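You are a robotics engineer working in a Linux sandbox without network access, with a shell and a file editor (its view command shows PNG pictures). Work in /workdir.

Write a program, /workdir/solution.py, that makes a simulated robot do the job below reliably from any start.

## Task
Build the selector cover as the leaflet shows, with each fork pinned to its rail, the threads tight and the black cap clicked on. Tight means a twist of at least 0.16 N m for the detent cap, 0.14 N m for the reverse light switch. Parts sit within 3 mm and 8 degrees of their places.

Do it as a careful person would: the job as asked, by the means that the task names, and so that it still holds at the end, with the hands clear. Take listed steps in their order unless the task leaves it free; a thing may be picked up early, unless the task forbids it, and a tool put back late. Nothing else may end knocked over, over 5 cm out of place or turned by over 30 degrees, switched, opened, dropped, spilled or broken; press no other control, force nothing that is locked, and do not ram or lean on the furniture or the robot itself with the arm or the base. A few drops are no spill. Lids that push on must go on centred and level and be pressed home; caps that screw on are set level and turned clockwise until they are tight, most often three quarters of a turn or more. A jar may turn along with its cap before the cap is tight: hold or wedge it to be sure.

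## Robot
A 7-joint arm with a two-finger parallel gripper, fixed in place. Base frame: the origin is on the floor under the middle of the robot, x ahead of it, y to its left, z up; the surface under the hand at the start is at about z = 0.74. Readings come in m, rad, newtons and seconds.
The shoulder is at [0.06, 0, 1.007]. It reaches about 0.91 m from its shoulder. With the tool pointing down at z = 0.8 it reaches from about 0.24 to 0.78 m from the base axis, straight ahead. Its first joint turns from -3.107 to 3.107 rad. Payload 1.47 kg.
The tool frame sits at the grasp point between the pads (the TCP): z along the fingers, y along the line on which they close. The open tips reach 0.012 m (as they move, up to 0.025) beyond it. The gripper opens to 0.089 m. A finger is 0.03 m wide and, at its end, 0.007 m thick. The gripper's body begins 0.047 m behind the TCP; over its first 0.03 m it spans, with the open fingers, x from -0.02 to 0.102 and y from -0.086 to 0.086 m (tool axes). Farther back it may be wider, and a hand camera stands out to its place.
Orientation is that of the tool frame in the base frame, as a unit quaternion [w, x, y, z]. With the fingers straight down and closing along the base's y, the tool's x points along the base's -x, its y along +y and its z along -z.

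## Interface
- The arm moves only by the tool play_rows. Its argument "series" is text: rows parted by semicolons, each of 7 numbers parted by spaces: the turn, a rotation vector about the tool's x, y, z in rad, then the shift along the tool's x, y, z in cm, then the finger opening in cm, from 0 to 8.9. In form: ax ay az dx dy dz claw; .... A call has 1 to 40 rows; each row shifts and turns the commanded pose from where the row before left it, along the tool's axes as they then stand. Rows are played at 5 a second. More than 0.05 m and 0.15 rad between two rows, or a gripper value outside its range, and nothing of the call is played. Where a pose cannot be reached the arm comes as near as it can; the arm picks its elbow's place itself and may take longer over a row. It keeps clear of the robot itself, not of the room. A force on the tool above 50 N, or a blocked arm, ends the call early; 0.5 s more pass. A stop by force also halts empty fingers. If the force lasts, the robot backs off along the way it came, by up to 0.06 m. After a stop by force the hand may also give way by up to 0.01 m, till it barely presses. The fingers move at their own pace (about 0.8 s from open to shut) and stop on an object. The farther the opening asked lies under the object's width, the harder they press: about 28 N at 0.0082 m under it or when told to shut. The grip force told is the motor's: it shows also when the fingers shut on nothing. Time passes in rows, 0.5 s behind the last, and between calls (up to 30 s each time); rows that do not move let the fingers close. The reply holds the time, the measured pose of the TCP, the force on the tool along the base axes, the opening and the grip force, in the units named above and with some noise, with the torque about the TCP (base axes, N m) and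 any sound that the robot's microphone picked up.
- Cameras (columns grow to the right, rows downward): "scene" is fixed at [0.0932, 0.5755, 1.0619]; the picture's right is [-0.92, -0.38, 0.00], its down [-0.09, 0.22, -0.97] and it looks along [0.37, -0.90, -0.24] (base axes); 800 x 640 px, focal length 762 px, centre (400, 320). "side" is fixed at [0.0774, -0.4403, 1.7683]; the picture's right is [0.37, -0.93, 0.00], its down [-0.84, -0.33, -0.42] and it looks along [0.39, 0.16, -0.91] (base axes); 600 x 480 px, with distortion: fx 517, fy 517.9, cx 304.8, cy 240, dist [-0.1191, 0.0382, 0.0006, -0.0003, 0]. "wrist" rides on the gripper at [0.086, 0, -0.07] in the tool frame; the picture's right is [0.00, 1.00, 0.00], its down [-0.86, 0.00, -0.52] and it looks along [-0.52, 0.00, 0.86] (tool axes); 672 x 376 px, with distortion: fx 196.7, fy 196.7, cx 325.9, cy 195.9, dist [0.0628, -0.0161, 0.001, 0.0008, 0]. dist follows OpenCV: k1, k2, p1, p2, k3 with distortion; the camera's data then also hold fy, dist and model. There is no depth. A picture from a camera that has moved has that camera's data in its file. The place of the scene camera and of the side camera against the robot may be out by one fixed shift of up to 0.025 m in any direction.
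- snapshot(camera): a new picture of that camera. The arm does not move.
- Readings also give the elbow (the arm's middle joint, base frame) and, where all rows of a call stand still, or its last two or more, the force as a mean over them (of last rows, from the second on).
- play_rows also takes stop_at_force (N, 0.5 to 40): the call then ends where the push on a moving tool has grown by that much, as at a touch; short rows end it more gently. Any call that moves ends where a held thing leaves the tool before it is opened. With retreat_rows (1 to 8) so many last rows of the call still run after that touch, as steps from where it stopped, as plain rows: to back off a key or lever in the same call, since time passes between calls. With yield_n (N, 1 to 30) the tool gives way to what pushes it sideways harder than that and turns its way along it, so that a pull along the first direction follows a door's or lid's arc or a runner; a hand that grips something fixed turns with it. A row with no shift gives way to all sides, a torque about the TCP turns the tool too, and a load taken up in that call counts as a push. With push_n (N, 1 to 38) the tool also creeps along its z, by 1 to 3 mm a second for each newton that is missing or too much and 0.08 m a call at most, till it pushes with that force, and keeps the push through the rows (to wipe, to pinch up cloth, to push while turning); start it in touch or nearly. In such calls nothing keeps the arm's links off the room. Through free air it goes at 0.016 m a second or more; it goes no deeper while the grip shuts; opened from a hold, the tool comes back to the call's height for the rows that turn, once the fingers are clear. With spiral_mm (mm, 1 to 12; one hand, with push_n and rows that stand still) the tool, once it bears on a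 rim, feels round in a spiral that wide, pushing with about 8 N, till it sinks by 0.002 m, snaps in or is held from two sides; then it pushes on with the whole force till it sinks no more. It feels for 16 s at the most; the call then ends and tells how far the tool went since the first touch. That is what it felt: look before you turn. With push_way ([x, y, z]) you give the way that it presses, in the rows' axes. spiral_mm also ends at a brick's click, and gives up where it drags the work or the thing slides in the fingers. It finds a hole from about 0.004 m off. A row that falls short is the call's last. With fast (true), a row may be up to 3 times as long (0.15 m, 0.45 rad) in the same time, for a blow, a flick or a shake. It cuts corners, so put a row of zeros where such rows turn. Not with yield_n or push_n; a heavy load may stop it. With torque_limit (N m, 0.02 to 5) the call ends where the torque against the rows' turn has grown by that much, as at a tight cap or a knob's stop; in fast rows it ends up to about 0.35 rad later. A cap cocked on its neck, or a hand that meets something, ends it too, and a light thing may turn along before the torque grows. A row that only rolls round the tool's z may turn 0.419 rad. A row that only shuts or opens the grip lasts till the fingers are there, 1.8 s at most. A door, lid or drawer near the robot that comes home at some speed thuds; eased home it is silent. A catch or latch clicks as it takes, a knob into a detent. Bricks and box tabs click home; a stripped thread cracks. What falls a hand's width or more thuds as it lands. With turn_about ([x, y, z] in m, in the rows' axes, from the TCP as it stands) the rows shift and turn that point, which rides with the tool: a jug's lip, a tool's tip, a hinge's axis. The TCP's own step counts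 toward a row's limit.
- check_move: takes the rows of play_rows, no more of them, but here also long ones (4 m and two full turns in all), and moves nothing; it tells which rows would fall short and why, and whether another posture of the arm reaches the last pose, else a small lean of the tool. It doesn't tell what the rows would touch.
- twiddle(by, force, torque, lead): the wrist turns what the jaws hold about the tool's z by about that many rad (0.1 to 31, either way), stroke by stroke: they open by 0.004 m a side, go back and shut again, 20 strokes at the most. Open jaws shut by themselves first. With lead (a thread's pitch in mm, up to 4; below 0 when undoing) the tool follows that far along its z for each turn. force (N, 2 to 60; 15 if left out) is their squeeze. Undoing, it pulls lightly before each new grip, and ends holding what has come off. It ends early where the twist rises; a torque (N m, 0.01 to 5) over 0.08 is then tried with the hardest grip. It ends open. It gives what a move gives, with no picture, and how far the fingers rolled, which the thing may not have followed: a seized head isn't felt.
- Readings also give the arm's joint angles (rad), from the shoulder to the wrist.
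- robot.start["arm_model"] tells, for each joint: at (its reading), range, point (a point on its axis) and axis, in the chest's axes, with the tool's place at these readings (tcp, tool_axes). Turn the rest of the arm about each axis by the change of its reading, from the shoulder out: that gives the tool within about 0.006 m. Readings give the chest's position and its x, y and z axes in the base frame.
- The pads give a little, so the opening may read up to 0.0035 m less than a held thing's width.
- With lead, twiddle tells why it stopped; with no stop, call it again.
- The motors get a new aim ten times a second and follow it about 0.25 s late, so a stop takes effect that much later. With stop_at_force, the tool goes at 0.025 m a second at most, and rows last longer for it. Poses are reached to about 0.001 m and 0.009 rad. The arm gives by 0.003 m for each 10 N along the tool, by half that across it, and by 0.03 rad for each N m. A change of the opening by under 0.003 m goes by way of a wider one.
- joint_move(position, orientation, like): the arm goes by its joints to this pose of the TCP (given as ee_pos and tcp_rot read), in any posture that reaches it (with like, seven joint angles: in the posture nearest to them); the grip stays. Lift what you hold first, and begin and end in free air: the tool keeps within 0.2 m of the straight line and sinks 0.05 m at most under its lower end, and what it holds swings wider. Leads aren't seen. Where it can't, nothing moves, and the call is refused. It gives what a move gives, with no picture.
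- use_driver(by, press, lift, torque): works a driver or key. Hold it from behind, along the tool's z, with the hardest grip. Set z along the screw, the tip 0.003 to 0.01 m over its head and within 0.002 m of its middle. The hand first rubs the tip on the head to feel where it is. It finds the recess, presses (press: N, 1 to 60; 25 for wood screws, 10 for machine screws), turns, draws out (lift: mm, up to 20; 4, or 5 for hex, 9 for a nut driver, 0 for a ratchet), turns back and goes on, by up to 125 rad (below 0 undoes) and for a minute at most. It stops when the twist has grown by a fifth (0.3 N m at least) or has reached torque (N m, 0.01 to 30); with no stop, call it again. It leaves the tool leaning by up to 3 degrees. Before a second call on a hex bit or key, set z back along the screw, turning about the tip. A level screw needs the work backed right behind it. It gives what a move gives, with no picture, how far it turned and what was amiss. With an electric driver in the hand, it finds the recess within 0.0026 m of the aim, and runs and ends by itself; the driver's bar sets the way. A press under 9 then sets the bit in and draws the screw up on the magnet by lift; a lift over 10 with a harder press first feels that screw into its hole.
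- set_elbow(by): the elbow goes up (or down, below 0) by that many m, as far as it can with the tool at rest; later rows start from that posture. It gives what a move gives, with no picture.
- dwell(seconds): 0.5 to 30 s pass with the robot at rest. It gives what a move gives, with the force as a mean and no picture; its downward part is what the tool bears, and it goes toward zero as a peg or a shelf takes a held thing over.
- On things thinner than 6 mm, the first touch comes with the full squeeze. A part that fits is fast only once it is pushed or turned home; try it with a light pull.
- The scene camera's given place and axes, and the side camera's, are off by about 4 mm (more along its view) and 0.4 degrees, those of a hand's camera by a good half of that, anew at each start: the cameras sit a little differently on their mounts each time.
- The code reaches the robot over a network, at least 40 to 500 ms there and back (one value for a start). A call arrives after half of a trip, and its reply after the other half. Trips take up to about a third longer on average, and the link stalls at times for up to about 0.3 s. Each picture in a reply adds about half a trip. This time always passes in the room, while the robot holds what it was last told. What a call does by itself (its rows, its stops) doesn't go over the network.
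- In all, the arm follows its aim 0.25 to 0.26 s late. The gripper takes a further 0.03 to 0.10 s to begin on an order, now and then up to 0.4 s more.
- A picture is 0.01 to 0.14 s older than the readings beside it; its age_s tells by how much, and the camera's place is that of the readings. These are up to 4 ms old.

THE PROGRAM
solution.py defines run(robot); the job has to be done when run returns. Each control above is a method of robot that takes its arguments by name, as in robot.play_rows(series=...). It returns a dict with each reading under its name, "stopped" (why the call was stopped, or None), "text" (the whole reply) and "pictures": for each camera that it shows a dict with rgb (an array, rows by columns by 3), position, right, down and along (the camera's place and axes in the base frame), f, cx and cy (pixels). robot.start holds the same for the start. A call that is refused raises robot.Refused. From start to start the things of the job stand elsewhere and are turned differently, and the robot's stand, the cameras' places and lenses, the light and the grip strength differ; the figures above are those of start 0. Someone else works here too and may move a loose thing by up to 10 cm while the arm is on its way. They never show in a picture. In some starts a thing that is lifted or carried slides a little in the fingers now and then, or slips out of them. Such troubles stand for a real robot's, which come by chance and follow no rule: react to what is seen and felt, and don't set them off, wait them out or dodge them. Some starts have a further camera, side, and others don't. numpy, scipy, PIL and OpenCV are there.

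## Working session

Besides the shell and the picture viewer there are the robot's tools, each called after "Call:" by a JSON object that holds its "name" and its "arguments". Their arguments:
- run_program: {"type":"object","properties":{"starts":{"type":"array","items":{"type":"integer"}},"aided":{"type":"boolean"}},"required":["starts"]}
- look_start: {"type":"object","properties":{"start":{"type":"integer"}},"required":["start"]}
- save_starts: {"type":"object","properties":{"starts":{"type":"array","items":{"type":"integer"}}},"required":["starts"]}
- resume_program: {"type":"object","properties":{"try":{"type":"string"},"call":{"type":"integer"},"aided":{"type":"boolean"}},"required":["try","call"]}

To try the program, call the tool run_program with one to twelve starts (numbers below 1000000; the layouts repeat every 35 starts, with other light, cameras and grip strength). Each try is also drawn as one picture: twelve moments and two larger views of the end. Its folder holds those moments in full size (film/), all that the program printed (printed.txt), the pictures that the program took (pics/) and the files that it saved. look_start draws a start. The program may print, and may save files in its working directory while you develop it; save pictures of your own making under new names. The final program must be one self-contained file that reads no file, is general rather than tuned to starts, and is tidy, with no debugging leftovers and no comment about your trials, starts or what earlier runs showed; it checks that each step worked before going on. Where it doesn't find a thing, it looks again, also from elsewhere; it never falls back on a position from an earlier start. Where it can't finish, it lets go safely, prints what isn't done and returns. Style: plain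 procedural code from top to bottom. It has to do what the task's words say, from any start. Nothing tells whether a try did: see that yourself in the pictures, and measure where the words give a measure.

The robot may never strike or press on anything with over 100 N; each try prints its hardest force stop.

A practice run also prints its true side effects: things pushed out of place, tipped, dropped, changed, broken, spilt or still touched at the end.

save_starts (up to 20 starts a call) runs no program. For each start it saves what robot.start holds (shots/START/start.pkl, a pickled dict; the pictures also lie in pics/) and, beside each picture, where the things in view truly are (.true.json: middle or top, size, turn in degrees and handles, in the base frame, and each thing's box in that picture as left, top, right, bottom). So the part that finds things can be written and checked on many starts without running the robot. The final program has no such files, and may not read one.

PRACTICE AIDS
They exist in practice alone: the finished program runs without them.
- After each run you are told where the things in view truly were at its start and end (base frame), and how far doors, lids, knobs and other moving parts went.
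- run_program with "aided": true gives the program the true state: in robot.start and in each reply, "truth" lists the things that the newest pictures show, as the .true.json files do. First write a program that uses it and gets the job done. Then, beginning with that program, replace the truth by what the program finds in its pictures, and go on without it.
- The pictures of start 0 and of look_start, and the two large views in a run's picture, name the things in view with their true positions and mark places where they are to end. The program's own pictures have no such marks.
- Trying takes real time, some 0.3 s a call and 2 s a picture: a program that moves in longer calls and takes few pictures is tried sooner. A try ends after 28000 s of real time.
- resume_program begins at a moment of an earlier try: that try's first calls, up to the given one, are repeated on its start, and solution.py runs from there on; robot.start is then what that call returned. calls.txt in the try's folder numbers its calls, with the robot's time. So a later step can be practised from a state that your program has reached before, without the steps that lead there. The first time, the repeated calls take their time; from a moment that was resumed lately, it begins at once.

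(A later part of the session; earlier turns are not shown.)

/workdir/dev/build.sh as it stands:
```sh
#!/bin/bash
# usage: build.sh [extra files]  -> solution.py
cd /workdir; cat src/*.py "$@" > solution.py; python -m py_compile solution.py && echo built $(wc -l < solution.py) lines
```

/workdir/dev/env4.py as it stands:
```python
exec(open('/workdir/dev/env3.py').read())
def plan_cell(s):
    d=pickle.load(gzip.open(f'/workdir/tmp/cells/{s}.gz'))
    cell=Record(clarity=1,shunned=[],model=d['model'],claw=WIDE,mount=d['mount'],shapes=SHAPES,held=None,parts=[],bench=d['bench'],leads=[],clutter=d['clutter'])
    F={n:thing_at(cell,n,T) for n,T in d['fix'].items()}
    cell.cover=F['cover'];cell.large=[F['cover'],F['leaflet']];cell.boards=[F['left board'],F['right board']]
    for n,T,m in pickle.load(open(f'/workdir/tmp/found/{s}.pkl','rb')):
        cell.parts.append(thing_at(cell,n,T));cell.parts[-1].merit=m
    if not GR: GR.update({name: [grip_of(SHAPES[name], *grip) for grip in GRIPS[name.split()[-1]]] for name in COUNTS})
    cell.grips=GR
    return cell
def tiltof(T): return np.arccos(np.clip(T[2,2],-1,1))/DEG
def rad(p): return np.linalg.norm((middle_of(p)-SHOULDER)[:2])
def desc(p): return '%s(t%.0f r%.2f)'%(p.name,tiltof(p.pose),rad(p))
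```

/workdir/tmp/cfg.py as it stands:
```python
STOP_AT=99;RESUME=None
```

```bash
cd /workdir && ls && wc -l src/*.py && df -h . | tail -1 && cat dev/b.sh && cat dev/w.py | head -120
```

```text
__pycache__
dev
pics
runs
shots
solution.py
src
start0
tmp
tools_montage.py
tools_truth.py
    85 src/a_maths.py
   112 src/b_solids.py
   117 src/c_shapes.py
   151 src/d_fitting.py
   415 src/e_finding.py
   147 src/f_arm.py
    87 src/g_moving.py
   216 src/h_looking.py
   203 src/i_planning.py
   236 src/j_handling.py
   325 src/k_building.py
  2094 total
/dev/vda        252G  5.3G   76G   7% /
#!/bin/bash
# usage: b.sh [STOP_AT] [RUN_DIR_PREFIX STEP]  -> solution.py with the dev wrapper; prints the call to resume from
cd /workdir; R=None
if [ -n "$2" ]; then d=$(ls -d runs/$2* | tail -1); R="'/workdir/$d/state$3.gz'"; echo $d; grep "=== STEP $3 " $d/log.txt; fi
echo "STOP_AT=${1:-99};RESUME=$R" > tmp/cfg.py
bash dev/build.sh tmp/cfg.py dev/w.py

# ---- dev wrapper (logging, state saving, resume)
import pickle,time,resource,traceback,os,warnings,builtins
np.set_printoptions(precision=2,suppress=True,linewidth=200)
G=Record(tmax=2700,calls=0,pics=0,cell=None,depth=0,truth=None,looks=[])
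def L(*a):
    t=G.cell.reply['t'] if G.cell else 0
    with open('log.txt','a') as f: builtins.print('%d %.0f %.0f'%(G.calls,t,time.process_time()),' '*G.depth,*a,file=f)
warnings.showwarning=lambda m,*a,**k:L('WARN',m,''.join(traceback.format_stack()[-6:-2]))
class Cap(BaseException): pass
G.nosight=0
def print(*a):
    L('PRINT',*a)
    G.nosight+='is in sight' in str(a[0])
    if G.nosight>=1 and 'is in sight' in str(a[0]): raise Cap('no sight')
    if 'Stopped' in str(a[0]): builtins.print(*a)
class Spy:
    def __init__(s,r): s.r=r;s.start=r.start;s.Refused=r.Refused
    def __getattr__(s,n):
        f=getattr(s.r,n)
        def g(**k):
            G.calls+=1
            if G.cell and G.cell.reply['t']>G.tmax: raise Cap('time')
            try: r=f(**k)
            except s.Refused as e: L('REFUSED',n,str(e)[:200]);raise
            if n=='snapshot':
                G.pics+=1;p=r['pictures']['wrist'];G.looks.append(({k:v for k,v in p.items() if k!='rgb'},G.cell.reply['grip_width'],G.cell.reply['t']))
                if 'truth' in r: G.truth=r['truth']
            h=[l for l in r['text'].splitlines() if 'heard' in l or 'left the' in l]
            if h: L('HEARD',h)
            return r
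        return g
def P(T): return '%s r%s'%(T[:3,3]*1000,turn_of(T[:3,:3])/DEG)
def PW(T): return '%s tilt %.0f'%((T[:3,3]*1000).round(0),np.arccos(np.clip(T[2,2],-1,1))/DEG)
def show(v):
    if isinstance(v,Record):
        if hasattr(v,'seat'): return 'step:'+v.name
        if hasattr(v,'shape'): return '<%s %s m%.2f>'%(v.name,PW(v.pose),v.merit)
        if hasattr(v,'hold'): return '<plan c%.1f lift %.1f hold %s>'%(v.cost,v.lift*1000,P(inverse(v.hold)))
        return ''
    if isinstance(v,np.ndarray): return PW(v) if v.shape==(4,4) else str(v*1000) if v.shape==(3,) else ''
    if isinstance(v,float): return '%.4f'%v
    if isinstance(v,tuple): return '('+', '.join(map(show,v))+')'
    return str(v) if isinstance(v,(str,int,bool,np.bool_)) else ''
def spy(name,post=None,quiet=False):
    f=globals()[name]
    def g(*a,**k):
        if not quiet: L(name,*[s for s in map(show,a[1:]) if s])
        G.depth+=1
        try: r=f(*a,**k)
        finally: G.depth-=1
        m=post(r,*a) if post else show(r)
        if m: L(name,'->',m)
        return r
    globals()[name]=g
def offs(cell,step,part): return P(inverse(cell.cover.pose@step.seat)@part.pose)
for n in 'locate dislodge pick_up set_down put_aside lower_in slide_in poke recover clear_corridor home_rail screw_down press_home refind_cover'.split(): spy(n)
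spy('next_move',quiet=True);spy('stroke_of',lambda r,*a:'w%.0f %s %.0f deg'%(r[0].width*1000,P(inverse(r[1])),r[2]/DEG),True)
spy('twist',lambda r,c,*a:'%.2f %s tq %s F %s z %.1f w %.1f gf %.0f'%(r[0],(r[1] or '')[:30],c.reply['wrist_torque'][2],c.reply['force'],c.tool[2,3]*1000,c.reply['grip_width']*1000,c.reply['gripper_force']) if a[1]>0 else '',True)
TQ=[];_tq=torque_about
def torque_about(c,a): TQ.append(_tq(c,a));return TQ[-1]
def _t(r,*a): m='%.3f %s'%(r,[int(100*t) for t in TQ]);TQ.clear();return m
spy('tighten',_t,True)
spy('survey',lambda r,c,*a:'missing %s leads %d mem %d'%(missing(c),len(c.leads),resource.getrusage(0).ru_maxrss/1e3))
spy('find_fixtures',lambda r,c,*a:'mount %s cover %s clarity %.2f'%(c.mount[:3,3]*1000,P(c.cover.pose),c.clarity))
spy('inspect',lambda r,c,s,p:offs(c,s,p),True)
spy('shut_on',lambda r,c,p,*a:'w %.1f f %.0f F %s'%(c.reply['grip_width']*1000,c.reply['gripper_force'],c.reply['force']) if G.depth<1 or not hasattr(p,'placed') or not p.placed else '',True)
spy('feel',lambda r,c,*a:'%s tool %s F %s'%(r,apply(inverse(c.cover.pose),c.tool[:3,3])*1000,np.array(c.reply['force'])@c.cover.pose[:3,:3]),True)
_mh=measure_held;_hg=hanging;G.hyp=[];G.held=[]
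TN={'big fork':'big shift fork','small fork':'small shift fork','rail':'selector rail','pin':'fork pin','plunger':'detent plunger','spring':'detent spring','interlock':'interlock plunger','cap':'detent cap','switch':'reverse light switch','breather':'breather cap'}
def hanging(c,v,*a):
    g=_hg(c,v,*a);G.hyp.append((g.evidence,a));return g
def true_of(p,T):
    m=apply(T,p.shape.middle);ts=[t for t in (G.truth or []) if t['name']==TN[p.name] and 'centre' in t]
    return min(ts,key=lambda t:np.linalg.norm(t['centre']-m)) if ts else None
def measure_held(cell):
    p=cell.held;a=p.in_hand;G.hyp=[]
    try: return _mh(cell)
    finally:
        b=p.in_hand;m=p.shape.middle;t=true_of(p,cell.tool@b)
        if G.hyp:
            e,h=max(G.hyp[1:]);G.held.append(dict(call=G.calls,pics=G.pics,name=p.name,before=a,after=b,width=p.width,tool=cell.tool,truth=t,hyp=G.hyp))
            L('held d',((apply(b,m)-apply(a,m))*1000).round(1),'sw %.1f'%(turn_of(b[:3,:3]@a[:3,:3].T)[1]/DEG),'ev %.0f alt %+.0f'%(G.hyp[0][0],e-G.hyp[0][0]),h,
              *(['TRUE',((apply(inverse(cell.tool),np.array(t['centre']))-apply(b,m))*1000).round(1),'tilt',t.get('tilt'),'vs %.0f'%(np.arccos(np.clip((cell.tool@b)[2,2],-1,1))/DEG)] if t else []))
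G.wig=[];WIG=1
def _w(r,c,*a):
    m='%s n%d %s'%(r,len(G.wig),np.array(G.wig[-WIG:]).round(1).tolist());G.wig=[];return m
spy('wiggle',_w,True)
_mc=move_cover
def move_cover(cell,T):
    d,a=gap_between(T,cell.cover.pose)
    if d>0.0005 or a>0.4*DEG: L('cover moved',P(inverse(cell.cover.pose)@T))
    _mc(cell,T)
_play=play
def play(cell,poses,**o):
    s=_play(cell,poses,**o)
    if 'push_n' in o and 'spiral_mm' not in o: G.wig.append([*apply(inverse(cell.cover.pose),cell.tool[:3,3])*1000,*np.array(cell.reply['force'])@cell.cover.pose[:3,:3]])
    if 'spiral_mm' in o: L('F',cell.reply['force'])
    if 'spiral_mm' in o: L('SPIRAL',apply(inverse(cell.cover.pose),cell.tool[:3,3])*1000,[l for l in cell.reply['text'].splitlines() if 'spiral' in l or 'touch' in l],s)
    elif s and not('torque_limit' in o): L('STOP',s[:60],'F',cell.reply['force'],'left %.1f'%(gap_between(cell.tool,poses[-1])[0]*1000))
    return s
_route=route
def route(cell,chart,goal):
    try: return _route(cell,chart,goal)
    except Setback: L('NOROUTE',stance_of(cell.aim),stance_of(goal));raise
def dump(cell,name,**k):
    d={a:b for a,b in vars(cell).items() if a not in('robot','shapes','grips','places','overviews')}
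    class Pk(pickle.Pickler):
        def persistent_id(s,o):
            for n,sh in cell.shapes.items():
                if o is sh: return n
    import gzip
    with gzip.open(name,'wb',1) as f: Pk(f).dump(dict(cell=d,places=np.float32(cell.places),calls=G.calls,pics=G.pics,**k))
def undump(cell,name):
    import gzip
    class Un(pickle.Unpickler):
        def persistent_load(s,n): return cell.shapes[n]
    D=Un(gzip.open(name)).load();vars(cell).update(D['cell']);cell.overviews=[];cell.places=np.float64(D['places']);return D
_connect=connect
def connect(robot):
```

```bash
cd /workdir && (python dev/t7.py $(seq 0 16) > tmp/t7a.txt 2>&1 &) ; python dev/t7.py $(seq 17 23) $(seq 26 34) 59 60 > tmp/t7b.txt 2>&1; sleep 20; cat tmp/t7a.txt tmp/t7b.txt | cut -c1-220 | tail -80
```

```text
Still running in the background as job /tmp/bash_jobs.1000/8ea7373b0320 (pid 10363).
```

```bash
cd /workdir && cat src/f_arm.py src/g_moving.py src/h_looking.py
```

```text
# ---------------------------------------------------------------- the arm

SHOULDER = np.array([0.06, 0, 1.007])
DOWN = np.diag([1.0, -1, -1])
WIDE = 0.089


def tool_of(reply):
    w, x, y, z = reply['tcp_rot']
    return pose(reply['ee_pos'], Rotation.from_quat([x, y, z, w]).as_matrix())


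def stance_of(T):
    """A tool pose as the arm sees it: azimuth, radius, height, lean (two numbers) and spin."""
    offset = T[..., :3, 3] - SHOULDER
    azimuth = bearing(offset)
    R = turn(-azimuth[..., None] * Z) @ T[..., :3, :3]
    hinge = np.cross(-Z, R[..., 2])
    lean = unit(hinge) * np.arctan2(np.linalg.norm(hinge, axis=-1), -R[..., 2, 2])[..., None]
    spin = bearing((turn(-lean) @ R)[..., 0])
    return np.stack([azimuth, np.hypot(offset[..., 0], offset[..., 1]), T[..., 2, 3], lean[..., 0], lean[..., 1], spin], -1)


def pose_at(stance):
    azimuth, radius, height, side, pitch, spin = np.moveaxis(np.asarray(stance, float), -1, 0)[..., None]
    place = SHOULDER * [1, 1, 0] + radius * heading(azimuth[..., 0]) + height * Z
    return pose(place, turn(azimuth * Z) @ turn(side * X + pitch * Y) @ turn(spin * Z) @ DOWN)


def chain(model, joints):
    """Tool poses, joint places and joint axes for rows of joint angles."""
    T = pose(np.tile(SHOULDER * Z, (len(joints), 1)))
    places, axes = [], []
    for angles, at, point, axis in zip(joints.T, model['at'], np.array(model['point']), unit(model['axis'])):
        places.append(T[:, :3, :3] @ point + T[:, :3, 3])
        axes.append(T[:, :3, :3] @ axis)
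        R = turn((angles - at)[:, None] * axis)
        T = T @ pose(point - R @ point, R)
    tool = pose(model['tcp'], axes_from(model['tool_axes'][2], np.array(model['tool_axes'][0])))
    return T @ tool, np.stack(places, 1), np.stack(axes, 1)


def postures(model, targets):
    """Elbow-up joint angles for tool poses, the joints' places, and the room left to the arm's limits (rad)."""
    stance = stance_of(targets)
    joints = np.tile([0, 0.3, 0, 1.7, 0, 1.0, 0], (len(targets), 1))
    joints[:, 0], joints[:, 6] = stance[:, 0], -stance[:, 5]
    for _ in range(14):
        tools, places, axes = chain(model, joints)
        miss = np.hstack([targets[:, :3, 3] - tools[:, :3, 3],
                          0.25 * turn_of(targets[:, :3, :3] @ tools[:, :3, :3].transpose(0, 2, 1))])
        J = np.concatenate([np.cross(axes, tools[:, None, :3, 3] - places), 0.25 * axes], 2)
        step = (J @ np.linalg.solve(J.transpose(0, 2, 1) @ J + 1e-5 * np.eye(6), miss[..., None]))[..., 0]
        joints += step / np.maximum(1, abs(step).max(1, keepdims=True) / 0.25)
    joints[:, 6] = wrap(joints[:, 6])
    low, high = np.array(model['range']).T
    room = np.minimum(np.minimum(joints - low, high - joints).min(1) - 0.1, joints[:, 3] - 0.55)
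    return joints, places, np.where(np.linalg.norm(miss, axis=1) < 0.001, room, -1)


def unwound(stance, last_joint):
    """The stance with its spin counted the way that the arm's last joint gets there."""
    return stance + np.eye(6)[5] * 2 * np.pi * np.round((-last_joint - stance[5]) / (2 * np.pi))


def spaced(pose_of, step, twist=0.14):
    """Poses along a path (a function of 0 to 1) that are close enough to be rows."""
    count = 1
    while True:
        poses = [pose_of(f) for f in np.linspace(0, 1, count + 1)]
        excess = (np.array([gap_between(a, b) for a, b in zip(poses, poses[1:])]) / [step, twist]).max()
        if excess <= 1:
            return poses[1:]
        count = max(count + 1, int(count * excess))


def line(A, B, step=0.02):
    swing = turn_of(B[:3, :3] @ A[:3, :3].T)
    return spaced(lambda f: pose(A[:3, 3] + f * (B[:3, 3] - A[:3, 3]), turn(f * swing) @ A[:3, :3]), step)


def rows_of(start, poses, opening):
    steps = [inverse(a) @ b for a, b in zip([start] + poses, poses)]
    return '; '.join(' '.join('%.6f' % v for v in (*turn_of(D[:3, :3]), *D[:3, 3] * 100, opening * 100)) for D in steps)


def note(cell, reply, aim=None):
    """Keeps a reply; without an aim, the tool's measured pose is the one that rows go on from."""
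    cell.reply, cell.tool = reply, tool_of(reply)
    cell.aim, cell.in_step = (cell.tool, False) if aim is None else (aim, cell.in_step)
    cell.clicks += any(word in line for line in reply['text'].splitlines() if 'heard' in line for word in ('snap', 'click'))
    if cell.held and 'left the tool' in reply['text']:
        raise Setback(f'the {cell.held.name} slipped out of the fingers')


def play(cell, poses, **options):
    """Plays tool poses; returns why they were cut short, or None."""
    for first in range(0, len(poses), 40):
        batch = poses[first:first + 40]
        reply = cell.robot.play_rows(series=rows_of(cell.aim, batch, cell.claw), **options)
        stop = reply['stopped'] or ('out of reach' if 'out of reach' in reply['text'] else None)
        note(cell, reply, None if stop or 'push_n' in options or 'yield_n' in options else batch[-1])
        if stop:
            return stop
    return None


def move(cell, poses, **options):
    stop = play(cell, poses, **options)
    if stop:
        raise Setback(f'a move was cut short: {stop}')


def set_claw(cell, opening):
    cell.claw = float(np.clip(opening, 0, WIDE))
    play(cell, [cell.aim] * 2)


def straighten(cell):
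    """In free air, after a touch or a drift of the elbow: gives the arm a known aim and, bit by bit, its usual posture."""
    aim, joints = cell.tool, np.array(cell.reply['joint angles'])
    usual = postures(cell.model, aim[None])[0][0]
    usual[6] += 2 * np.pi * round((joints[6] - usual[6]) / (2 * np.pi))
    drift = abs(usual - joints).max()
    if cell.in_step and drift < 0.35:
        return
    for like in np.linspace(joints, usual, 2 + int(drift / 0.25))[1:]:
        try:
            reply = cell.robot.joint_move(position=aim[:3, 3].tolist(), like=like.tolist(),
                                          orientation=np.roll(Rotation.from_matrix(aim[:3, :3]).as_quat(), 1).tolist())
        except cell.robot.Refused:
            return
        cell.in_step = True
        note(cell, reply, None if reply['stopped'] else aim)
        if reply['stopped']:
            raise Setback(f'a move was cut short: {reply["stopped"]}')


def settle(cell, T):
    """Takes up what is left between the tool and a pose that it was sent to."""
    for _ in range(3):
        miss, swing = T[:3, 3] - cell.tool[:3, 3], turn_of(T[:3, :3] @ cell.tool[:3, :3].T)
        if np.linalg.norm(miss * [1, 1, 0.5]) < 0.0005 and np.linalg.norm(swing) < 0.3 * DEG:
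            return
        move(cell, line(cell.aim, nudged(cell.aim, 0.8 * np.concatenate([miss, swing]), cell.aim[:3, 3])))


# ---------------------------------------------------------------- moving clear of things

@cache
def hand_points(opening_mm):
    """Points over the fingers, over their links, and over the body with the camera."""
    pieces = hand_pieces(opening_mm * MM)
    shapes = shape_of(pieces[:4], 3.5), shape_of(pieces[4:6], 6), shape_of(pieces[6:], 9)
    return [np.vstack([shape.corners, shape.edges[:, 0], shape.skin[:, 0]]) for shape in shapes]


def chart_of(cell, parts, gripped=()):
    """Height maps of the fixtures and the parts, widened by 1, 3 and 8 mm; `bare` leaves out the gripped ones."""
    bare = widened(np.maximum(cell.clutter, heights_of(cell.boards + cell.large + parts)), 1)
    fine = np.maximum(bare, widened(heights_of(gripped), 1)) if gripped else bare
    near = widened(fine, 2)
    return Record(bare=bare, fine=fine, near=near, wide=widened(widened(near, 2), 3))


def rise(heights, poses, points):
    """How far each pose has to rise for points that ride on it to clear a height map."""
    needs = np.zeros(len(poses))
    for first in range(0, len(poses), 200):
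        chunk = np.float32(poses[first:first + 200])
        places = np.float32(points) @ chunk[:, :3, :3].transpose(0, 2, 1) + chunk[:, None, :3, 3]
        needs[first:first + 200] = (height_at(heights, places) - places[..., 2]).max(1)
    return needs


def arm_room(cell, chart, poses):
    """The room that each pose leaves to the joints' limits; below 0 where the arm cannot take it or would hit something."""
    _, places, room = postures(cell.model, poses)
    ends = places[:, 3], places[:, 5], places[:, 6], poses[:, :3, 3] - 0.12 * poses[:, :3, 2]
    middles = np.concatenate([np.linspace(a, b, count, axis=1) for a, b, count in zip(ends, ends[1:], (12, 5, 3))], 1)
    around = np.vstack([0.055 * heading(np.arange(8) * np.pi / 4) - 0.025 * Z, -0.055 * Z])
    points = middles[:, :, None] + around
    return np.where((points[..., 2] > height_at(chart.wide, points)).all((1, 2)), room, -1)


def headroom(cell, chart, poses):
    """How far each pose has to rise for the hand and its load to travel, also over parts that are not known."""
    if not hasattr(chart, 'travel'):
        chart.travel = np.maximum(cv2.dilate(chart.wide, np.ones((13, 13))) + 10, 60)
    openings = {round(cell.reply['grip_width'] / MM), round(cell.claw / MM)}
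    points = [group[::3] for opening in openings for group in hand_points(opening)]
    if cell.held:
        points.append(apply(cell.held.in_hand, cell.held.shape.edges[::5, 0]))
    return rise(chart.travel, poses, np.vstack(points))


def aloft(cell, chart, T):
    return shifted(T, max(0, headroom(cell, chart, T[None])[0]) * Z)


def route(cell, chart, goal):
    """Poses from the aim to a goal: in toward the robot if need be, around it and out again, each leg as low as is clear."""
    start = unwound(stance_of(aloft(cell, chart, cell.aim)), cell.reply['joint angles'][6])
    end = unwound(stance_of(goal), postures(cell.model, goal[None])[0][0, 6])
    ways = []
    for radius in (None, 0.68, 0.6, 0.48, 0.36):
        stops = np.array([start, end] if radius is None else [start, start, end, end])
        stops[1:-1, 1] = np.minimum(stops[1:-1, 1], radius or 0)
        legs = [np.linspace(a, b, 2 + int(np.max(abs(b - a) * [32, 50, 50, 8, 8, 6]))) for a, b in zip(stops, stops[1:])]
        for leg in legs:
            leg[:, 2] += max(0, headroom(cell, chart, pose_at(leg)).max() - 0.002)
        room = arm_room(cell, chart, pose_at(np.vstack(legs)))
        if room.min() > min(-0.08, max(room[0], -0.5) - 0.01):
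            corners = np.vstack([leg[[0, -1]] for leg in legs])
            lift = corners[:, 2].max() - stops[:, 2].max()
            ways.append((3 * lift + abs(np.diff(stops[:, 1])).sum(), corners))
            if lift < 0.04:
                break
    if not ways:
        raise Setback('there is no clear way for the arm')
    corners = min(ways, key=lambda way: way[0])[1]
    legs = [spaced(lambda f: pose_at(a + f * (b - a)), 0.045) for a, b in zip(corners, corners[1:]) if abs(b - a).max() > 1e-4]
    return line(cell.aim, pose_at(corners[0]), 0.03) + sum(legs, []) + line(pose_at(corners[-1]), goal, 0.03)


def travel(cell, chart, T):
    """Takes the tool to a pose, or as low over it as it can travel."""
    cell.target = T
    if not cell.in_step:
        move(cell, line(cell.aim, aloft(cell, chart, cell.aim), 0.02))
    straighten(cell)
    move(cell, route(cell, chart, aloft(cell, chart, T)))


# ---------------------------------------------------------------- looking

def look(cell):
    return view_of(cell.robot.snapshot(camera='wrist')['pictures']['wrist'], cell.reply['grip_width'], cell.mount)


def views_from(cell, chart, poses):
    views = []
    for T in poses:
        try:
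            travel(cell, chart, T)
        except Setback:
            if cell.held:
                raise
        views.append(look(cell))
    return views


def screens(cell):
    """The things that may hide a part from the camera."""
    return cell.large + [part for part in cell.parts if part.placed]


def close_views(cell, point, count=3, least=0.12, spun=False):
    """Views of a point from nearby and from several sides; `spun` also has the camera turned between them."""
    cell.claw = cell.claw if cell.held else WIDE
    chart, azimuth = chart_of(cell, cell.parts), bearing(point - SHOULDER)
    rays = unit([(u, v, 1) for u, v in ((-0.6, -0.45), (0.6, -0.45), (0, -0.65), (-0.6, 0), (0.6, 0), (0, 0.1))]) @ CAMERA[:3, :3].T
    axes = np.array([turn((azimuth + spin) * Z) @ turn(-tilt * Y) @ DOWN for spin in np.arange(-5, 6) * 0.52 for tilt in (0, 0.25, 0.55)])
    ways, eyes = (axes @ rays.T).transpose(0, 2, 1), axes @ CAMERA[:3, 3]
    distances = least + np.array([0, 0.02, 0.04, 0.07, 0.1, 0.14, 0.19])[:, None, None, None]
    poses = pose(point - distances * ways - eyes[:, None], axes[:, None]).reshape(len(distances), -1, 4, 4)
    clear = headroom(cell, chart, poses.reshape(-1, 4, 4)).reshape(len(distances), -1) < 0
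    nearest, index = clear.argmax(0)[clear.any(0)], np.flatnonzero(clear.any(0))
    poses, ways, cost = poses[nearest, index], ways.reshape(-1, 3)[index], 12 * distances.ravel()[nearest]
    cost += np.where(arm_room(cell, chart, poses) > 0, 0, np.inf) + 3 * (ways[:, 2] > -0.7)
    for thing in cell.large:
        back = inverse(thing.pose)
        cost += [9 * hidden_by(thing.shape, apply(back, point[None]), apply(back @ T, CAMERA[:3, 3]))[0] for T in poses]
    spins, last, chosen = stance_of(poses)[:, 5], stance_of(cell.aim)[5], []
    while len(chosen) < count and np.isfinite(cost).any():
        k = np.argmin(cost + 0.3 * abs(spins - last))
        chosen.append(k)
        last = spins[k]
        cost += 3 * np.exp(-np.sum((ways - ways[k]) ** 2, 1) / 0.25) + spun * 4 * np.exp(-wrap(spins - last) ** 2)
    chosen.sort(key=lambda k: spins[k])
    backward = chosen and 2 * stance_of(cell.aim)[5] > spins[chosen[0]] + spins[chosen[-1]]
    return views_from(cell, chart, poses[chosen[::-1] if backward else chosen])


def home_in(cell, views, thing, others=()):
    """Fits a flat-standing thing whose pose may be out by a centimetre."""
    tries = [thing_at(cell, thing.name, shifted(thing.pose, by)) for by in [0 * X, *0.007 * heading(np.arange(6) * np.pi / 3)]]
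    supports = [fit(cell, views[:3], guess, spread(5, 0, 2, 0), others, reaches=(8, 6, 4, 3)) for guess in tries]
    thing.pose = tries[np.argmax(supports)].pose


def ring_views(cell, azimuths):
    """Views from over the height of the leaflet."""
    return views_from(cell, chart_of(cell, []), [pose_at([azimuth, 0.44, 1.09, 0, -0.55, 0]) for azimuth in azimuths])


def calibrate(cell, views):
    """Sets the cover's pose and the camera's seat on the hand right together, and notes how sharp the camera is."""
    tries, mount_play = [], np.diag(np.square([0.002, 0.002, 0.005, 0.005, 0.005, 0.005]))
    for offset in (0 * X, *np.diag([5, 5, 8]), *np.diag([-5, -5, -8])):
        cover, cell.mount = thing_at(cell, 'cover', cell.cover.pose), pose(offset * MM)
        for reaches in ((16, 12, 8, 6), (6, 4, 3, 2, 1.5, 1.5)):
            support = fit(cell, views, cover, spread(5, 0, 2, 0), reaches=reaches, mount_play=mount_play)
        tries.append((support, cover.pose, cell.mount))
    support, cell.cover.pose, cell.mount = max(tries, key=lambda tried: tried[0])
    if support < 0.52:
        cell.mount = np.eye(4)
        raise Setback('the cover does not match its close views')
    cell.clarity = min(1, support / 0.72)


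def find_fixtures(cell, phase):
    """Finds the cover, the leaflet, the boards and the bench, and sets the camera's seat on the hand right."""
    move(cell, line(cell.aim, shifted(cell.aim, max(0, 1.09 - cell.aim[2, 3]) * Z)))
    first, views, cell.large, cell.boards = stance_of(tool_of(cell.robot.start))[0] + phase, [], [], []
    for azimuth in first + np.array([0, -0.6, 0.6, 1.2, -1.2, -1.8, 1.8]):
        views += ring_views(cell, [wrap(azimuth)])
        cover = find_fixture(cell, views, tone_plan(cell, views), 'cover', 4)
        if cover:
            break
    else:
        raise Setback('the cover is not in sight')
    ring = bearing(cover.pose[:3, 3] - SHOULDER) + phase + np.linspace(-1.1, 1.1, 5)
    ring = [a for a in ring if min(abs(a - stance_of(view.tool)[0]) for view in views) > 0.2]
    views += ring_views(cell, ring[::1 if azimuth < np.mean(ring) else -1])
    plan = tone_plan(cell, views)
    cover, leaflet, *boards = (find_fixture(cell, views, plan, name, count)
                               for name, count in (('cover', 4), ('leaflet', 4), ('left board', 8), ('right board', 8)))
    if not (cover and leaflet and all(boards)):
        raise Setback('the cover, the leaflet and the parts boards are not all in sight')
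    cell.cover, cell.large, cell.boards, cover.lost = cover, [cover, leaflet], boards, False
    near = close_views(cell, apply(cover.pose, 0.04 * Z), 5, spun=True)
    calibrate(cell, near + views[-2:])
    for thing in [leaflet] + boards:
        fit(cell, nearest_views(cell, views + near, thing.pose[:3, 3], 5), thing, spread(3, 0, 1, 0))
    cell.bench = find_bench(cell, views)
    cell.places, cell.clutter = map_bench(cell, views)


def missing(cell):
    have = [part.name for part in cell.parts]
    return [name for name, count in COUNTS.items() for _ in range(count - have.count(name))]


def survey(cell, phase=0.0):
    """Sweeps the bench in arcs and finds the loose parts afresh."""
    chart, middle, poses = chart_of(cell, cell.parts), bearing(cell.cover.pose[:3, 3] - SHOULDER), []
    spots = cell.places[::40][height_at(chart.wide, cell.places[::40]) < TABLE + 0.06]
    for arc, (radius, pitch) in enumerate(((0.35, 0), (0.46, 0.25), (0.6, 0.45), (0.74, 0.55))):
        azimuths = middle + (np.arange(-12, 13) + phase) * 0.17 / radius
        tools = pose_at([(azimuth, radius, TABLE, 0, -pitch, 0) for azimuth in azimuths if abs(azimuth - middle) < 1.45])
        tools[:, :2, 3] -= (tools[:, :3, :3] @ CAMERA[:3, 3])[:, :2]
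        tools[:, 2, 3] += np.maximum(headroom(cell, chart, tools), 0.1)
        useful = np.sum(np.linalg.norm((tools[:, None, :3, 3] - spots)[..., :2], axis=2) < 0.12, 1) > 15
        poses += list(tools[useful & (tools[:, 2, 3] < TABLE + 0.2) & (arm_room(cell, chart, tools) > 0)][::(-1) ** arc])
    views = views_from(cell, chart, poses)
    cell.parts, cell.leads = [part for part in cell.parts if part.placed], []
    find_loose(cell, views, cell.places)


def find_loose(cell, views, places, fits=()):
    """Adds the missing parts that the views show on the places, and keeps what else stands out as leads."""
    found, patches = find_parts(cell, views, places, missing(cell), cell.large + cell.parts, fits)
    cell.parts += found
    cell.leads = [lead for lead in cell.leads if np.linalg.norm((places - lead.point)[:, :2], axis=1).min() > 0.005]
    cell.leads += [Record(point=patch.places.mean(0), shows={paint: len(spots) for paint, spots in patch.spots.items()})
                   for patch in patches if len(patch.places) > 4]


def forget(cell, part):
    cell.parts = [other for other in cell.parts if other is not part]


def refresh(cell, views, point, radius):
    """Brings what is known of the loose parts around a point up to date."""
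    doubtful = []
    for part in [part for part in cell.parts if not part.placed and np.linalg.norm((middle_of(part) - point)[:2]) < radius]:
        others = cell.large + [other for other in cell.parts if other is not part]
        if len(nearest_views(cell, views, middle_of(part), 2, others)) > 1:
            forget(cell, part)
            part = best_twin(cell, views, part, others, spread(2, 6))
            (cell.parts if part.merit > 0.5 else doubtful).append(part)
    places = cell.places[np.linalg.norm((cell.places - point)[:, :2], axis=1) < radius + 0.02]
    if missing(cell) and len(places):
        find_loose(cell, views, places, doubtful)


def loose(cell, name):
    return sorted((part for part in cell.parts if part.name == name and not part.placed), key=lambda part: part.misses - part.merit)


def closely_seen(cell, name, point):
    """The loose part of this kind that close views show at or near a point, or None."""
    for least, radius in ((0.12, 0.07), (0.22, 0.14)):
        refresh(cell, close_views(cell, point, 3, least), point, radius)
        near = [(np.linalg.norm(middle_of(part) - point), k) for k, part in enumerate(loose(cell, name))]
        if near and min(near)[0] < radius:
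            return loose(cell, name)[min(near)[1]] if least == 0.12 and min(near)[0] < 0.04 else None
    return None


def locate(cell, name):
    """A loose part of this kind, just seen from close by; looks further afield as long as there is none."""
    paint, followed, surveys = mark_of(cell, name)[0], [], 0
    for _ in range(20):
        leads = [lead for lead in cell.leads if lead.shows[paint] > 2 and all(np.linalg.norm(lead.point - point) > 0.04 for point in followed)]
        if loose(cell, name):
            part = closely_seen(cell, name, middle_of(loose(cell, name)[0]))
            if part:
                return part
        elif leads and len(followed) < 3 + 2 * surveys:
            followed.append(max(leads, key=lambda lead: lead.shows[paint]).point)
            refresh(cell, close_views(cell, followed[-1] + 0.01 * Z, 4), followed[-1], 0.06)
        elif surveys < 2:
            followed, surveys = [], surveys + 1
            survey(cell, surveys * 0.4)
    raise Setback(f'no {name} is in sight')


def track_cover(cell, views):
    """Follows the cover, and the parts in it, if it has shifted; a setback if the views do not show it where they should."""
    cover = thing_at(cell, 'cover', cell.cover.pose)
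    others = cell.parts + [cell.held] * bool(cell.held)
    if sum(in_sight(cell, view, apply(cover.pose, cover.shape.edges[::9, 0]), []).mean() for view in views) < 0.3:
        return
    if fit(cell, views, cover, spread(1.5, 0, 1, 0), others, reaches=(4, 3, 2, 1.5)) < 0.5:
        home_in(cell, views, cover, others)
        cell.cover.lost = fit(cell, views, cover, spread(3, 0, 2, 0), others, reaches=(4, 3, 2, 1.5)) < 0.42
        if cell.cover.lost:
            raise Setback('the cover is not where it was')
    move_cover(cell, cover.pose)
    cell.cover.lost = False


def move_cover(cell, T):
    for part in cell.parts:
        if part.placed:
            part.pose = T @ inverse(cell.cover.pose) @ part.pose
    cell.cover.pose = T


def refind_cover(cell):
    """Finds the cover again after it has been moved."""
    views = close_views(cell, cell.cover.pose[:3, 3], 3, 0.3)
    cover = find_fixture(cell, views, tone_plan(cell, views), 'cover', 6)
    if cover:
        move_cover(cell, cover.pose)
    track_cover(cell, close_views(cell, apply(cell.cover.pose, 0.04 * Z), 3, 0.16))
```

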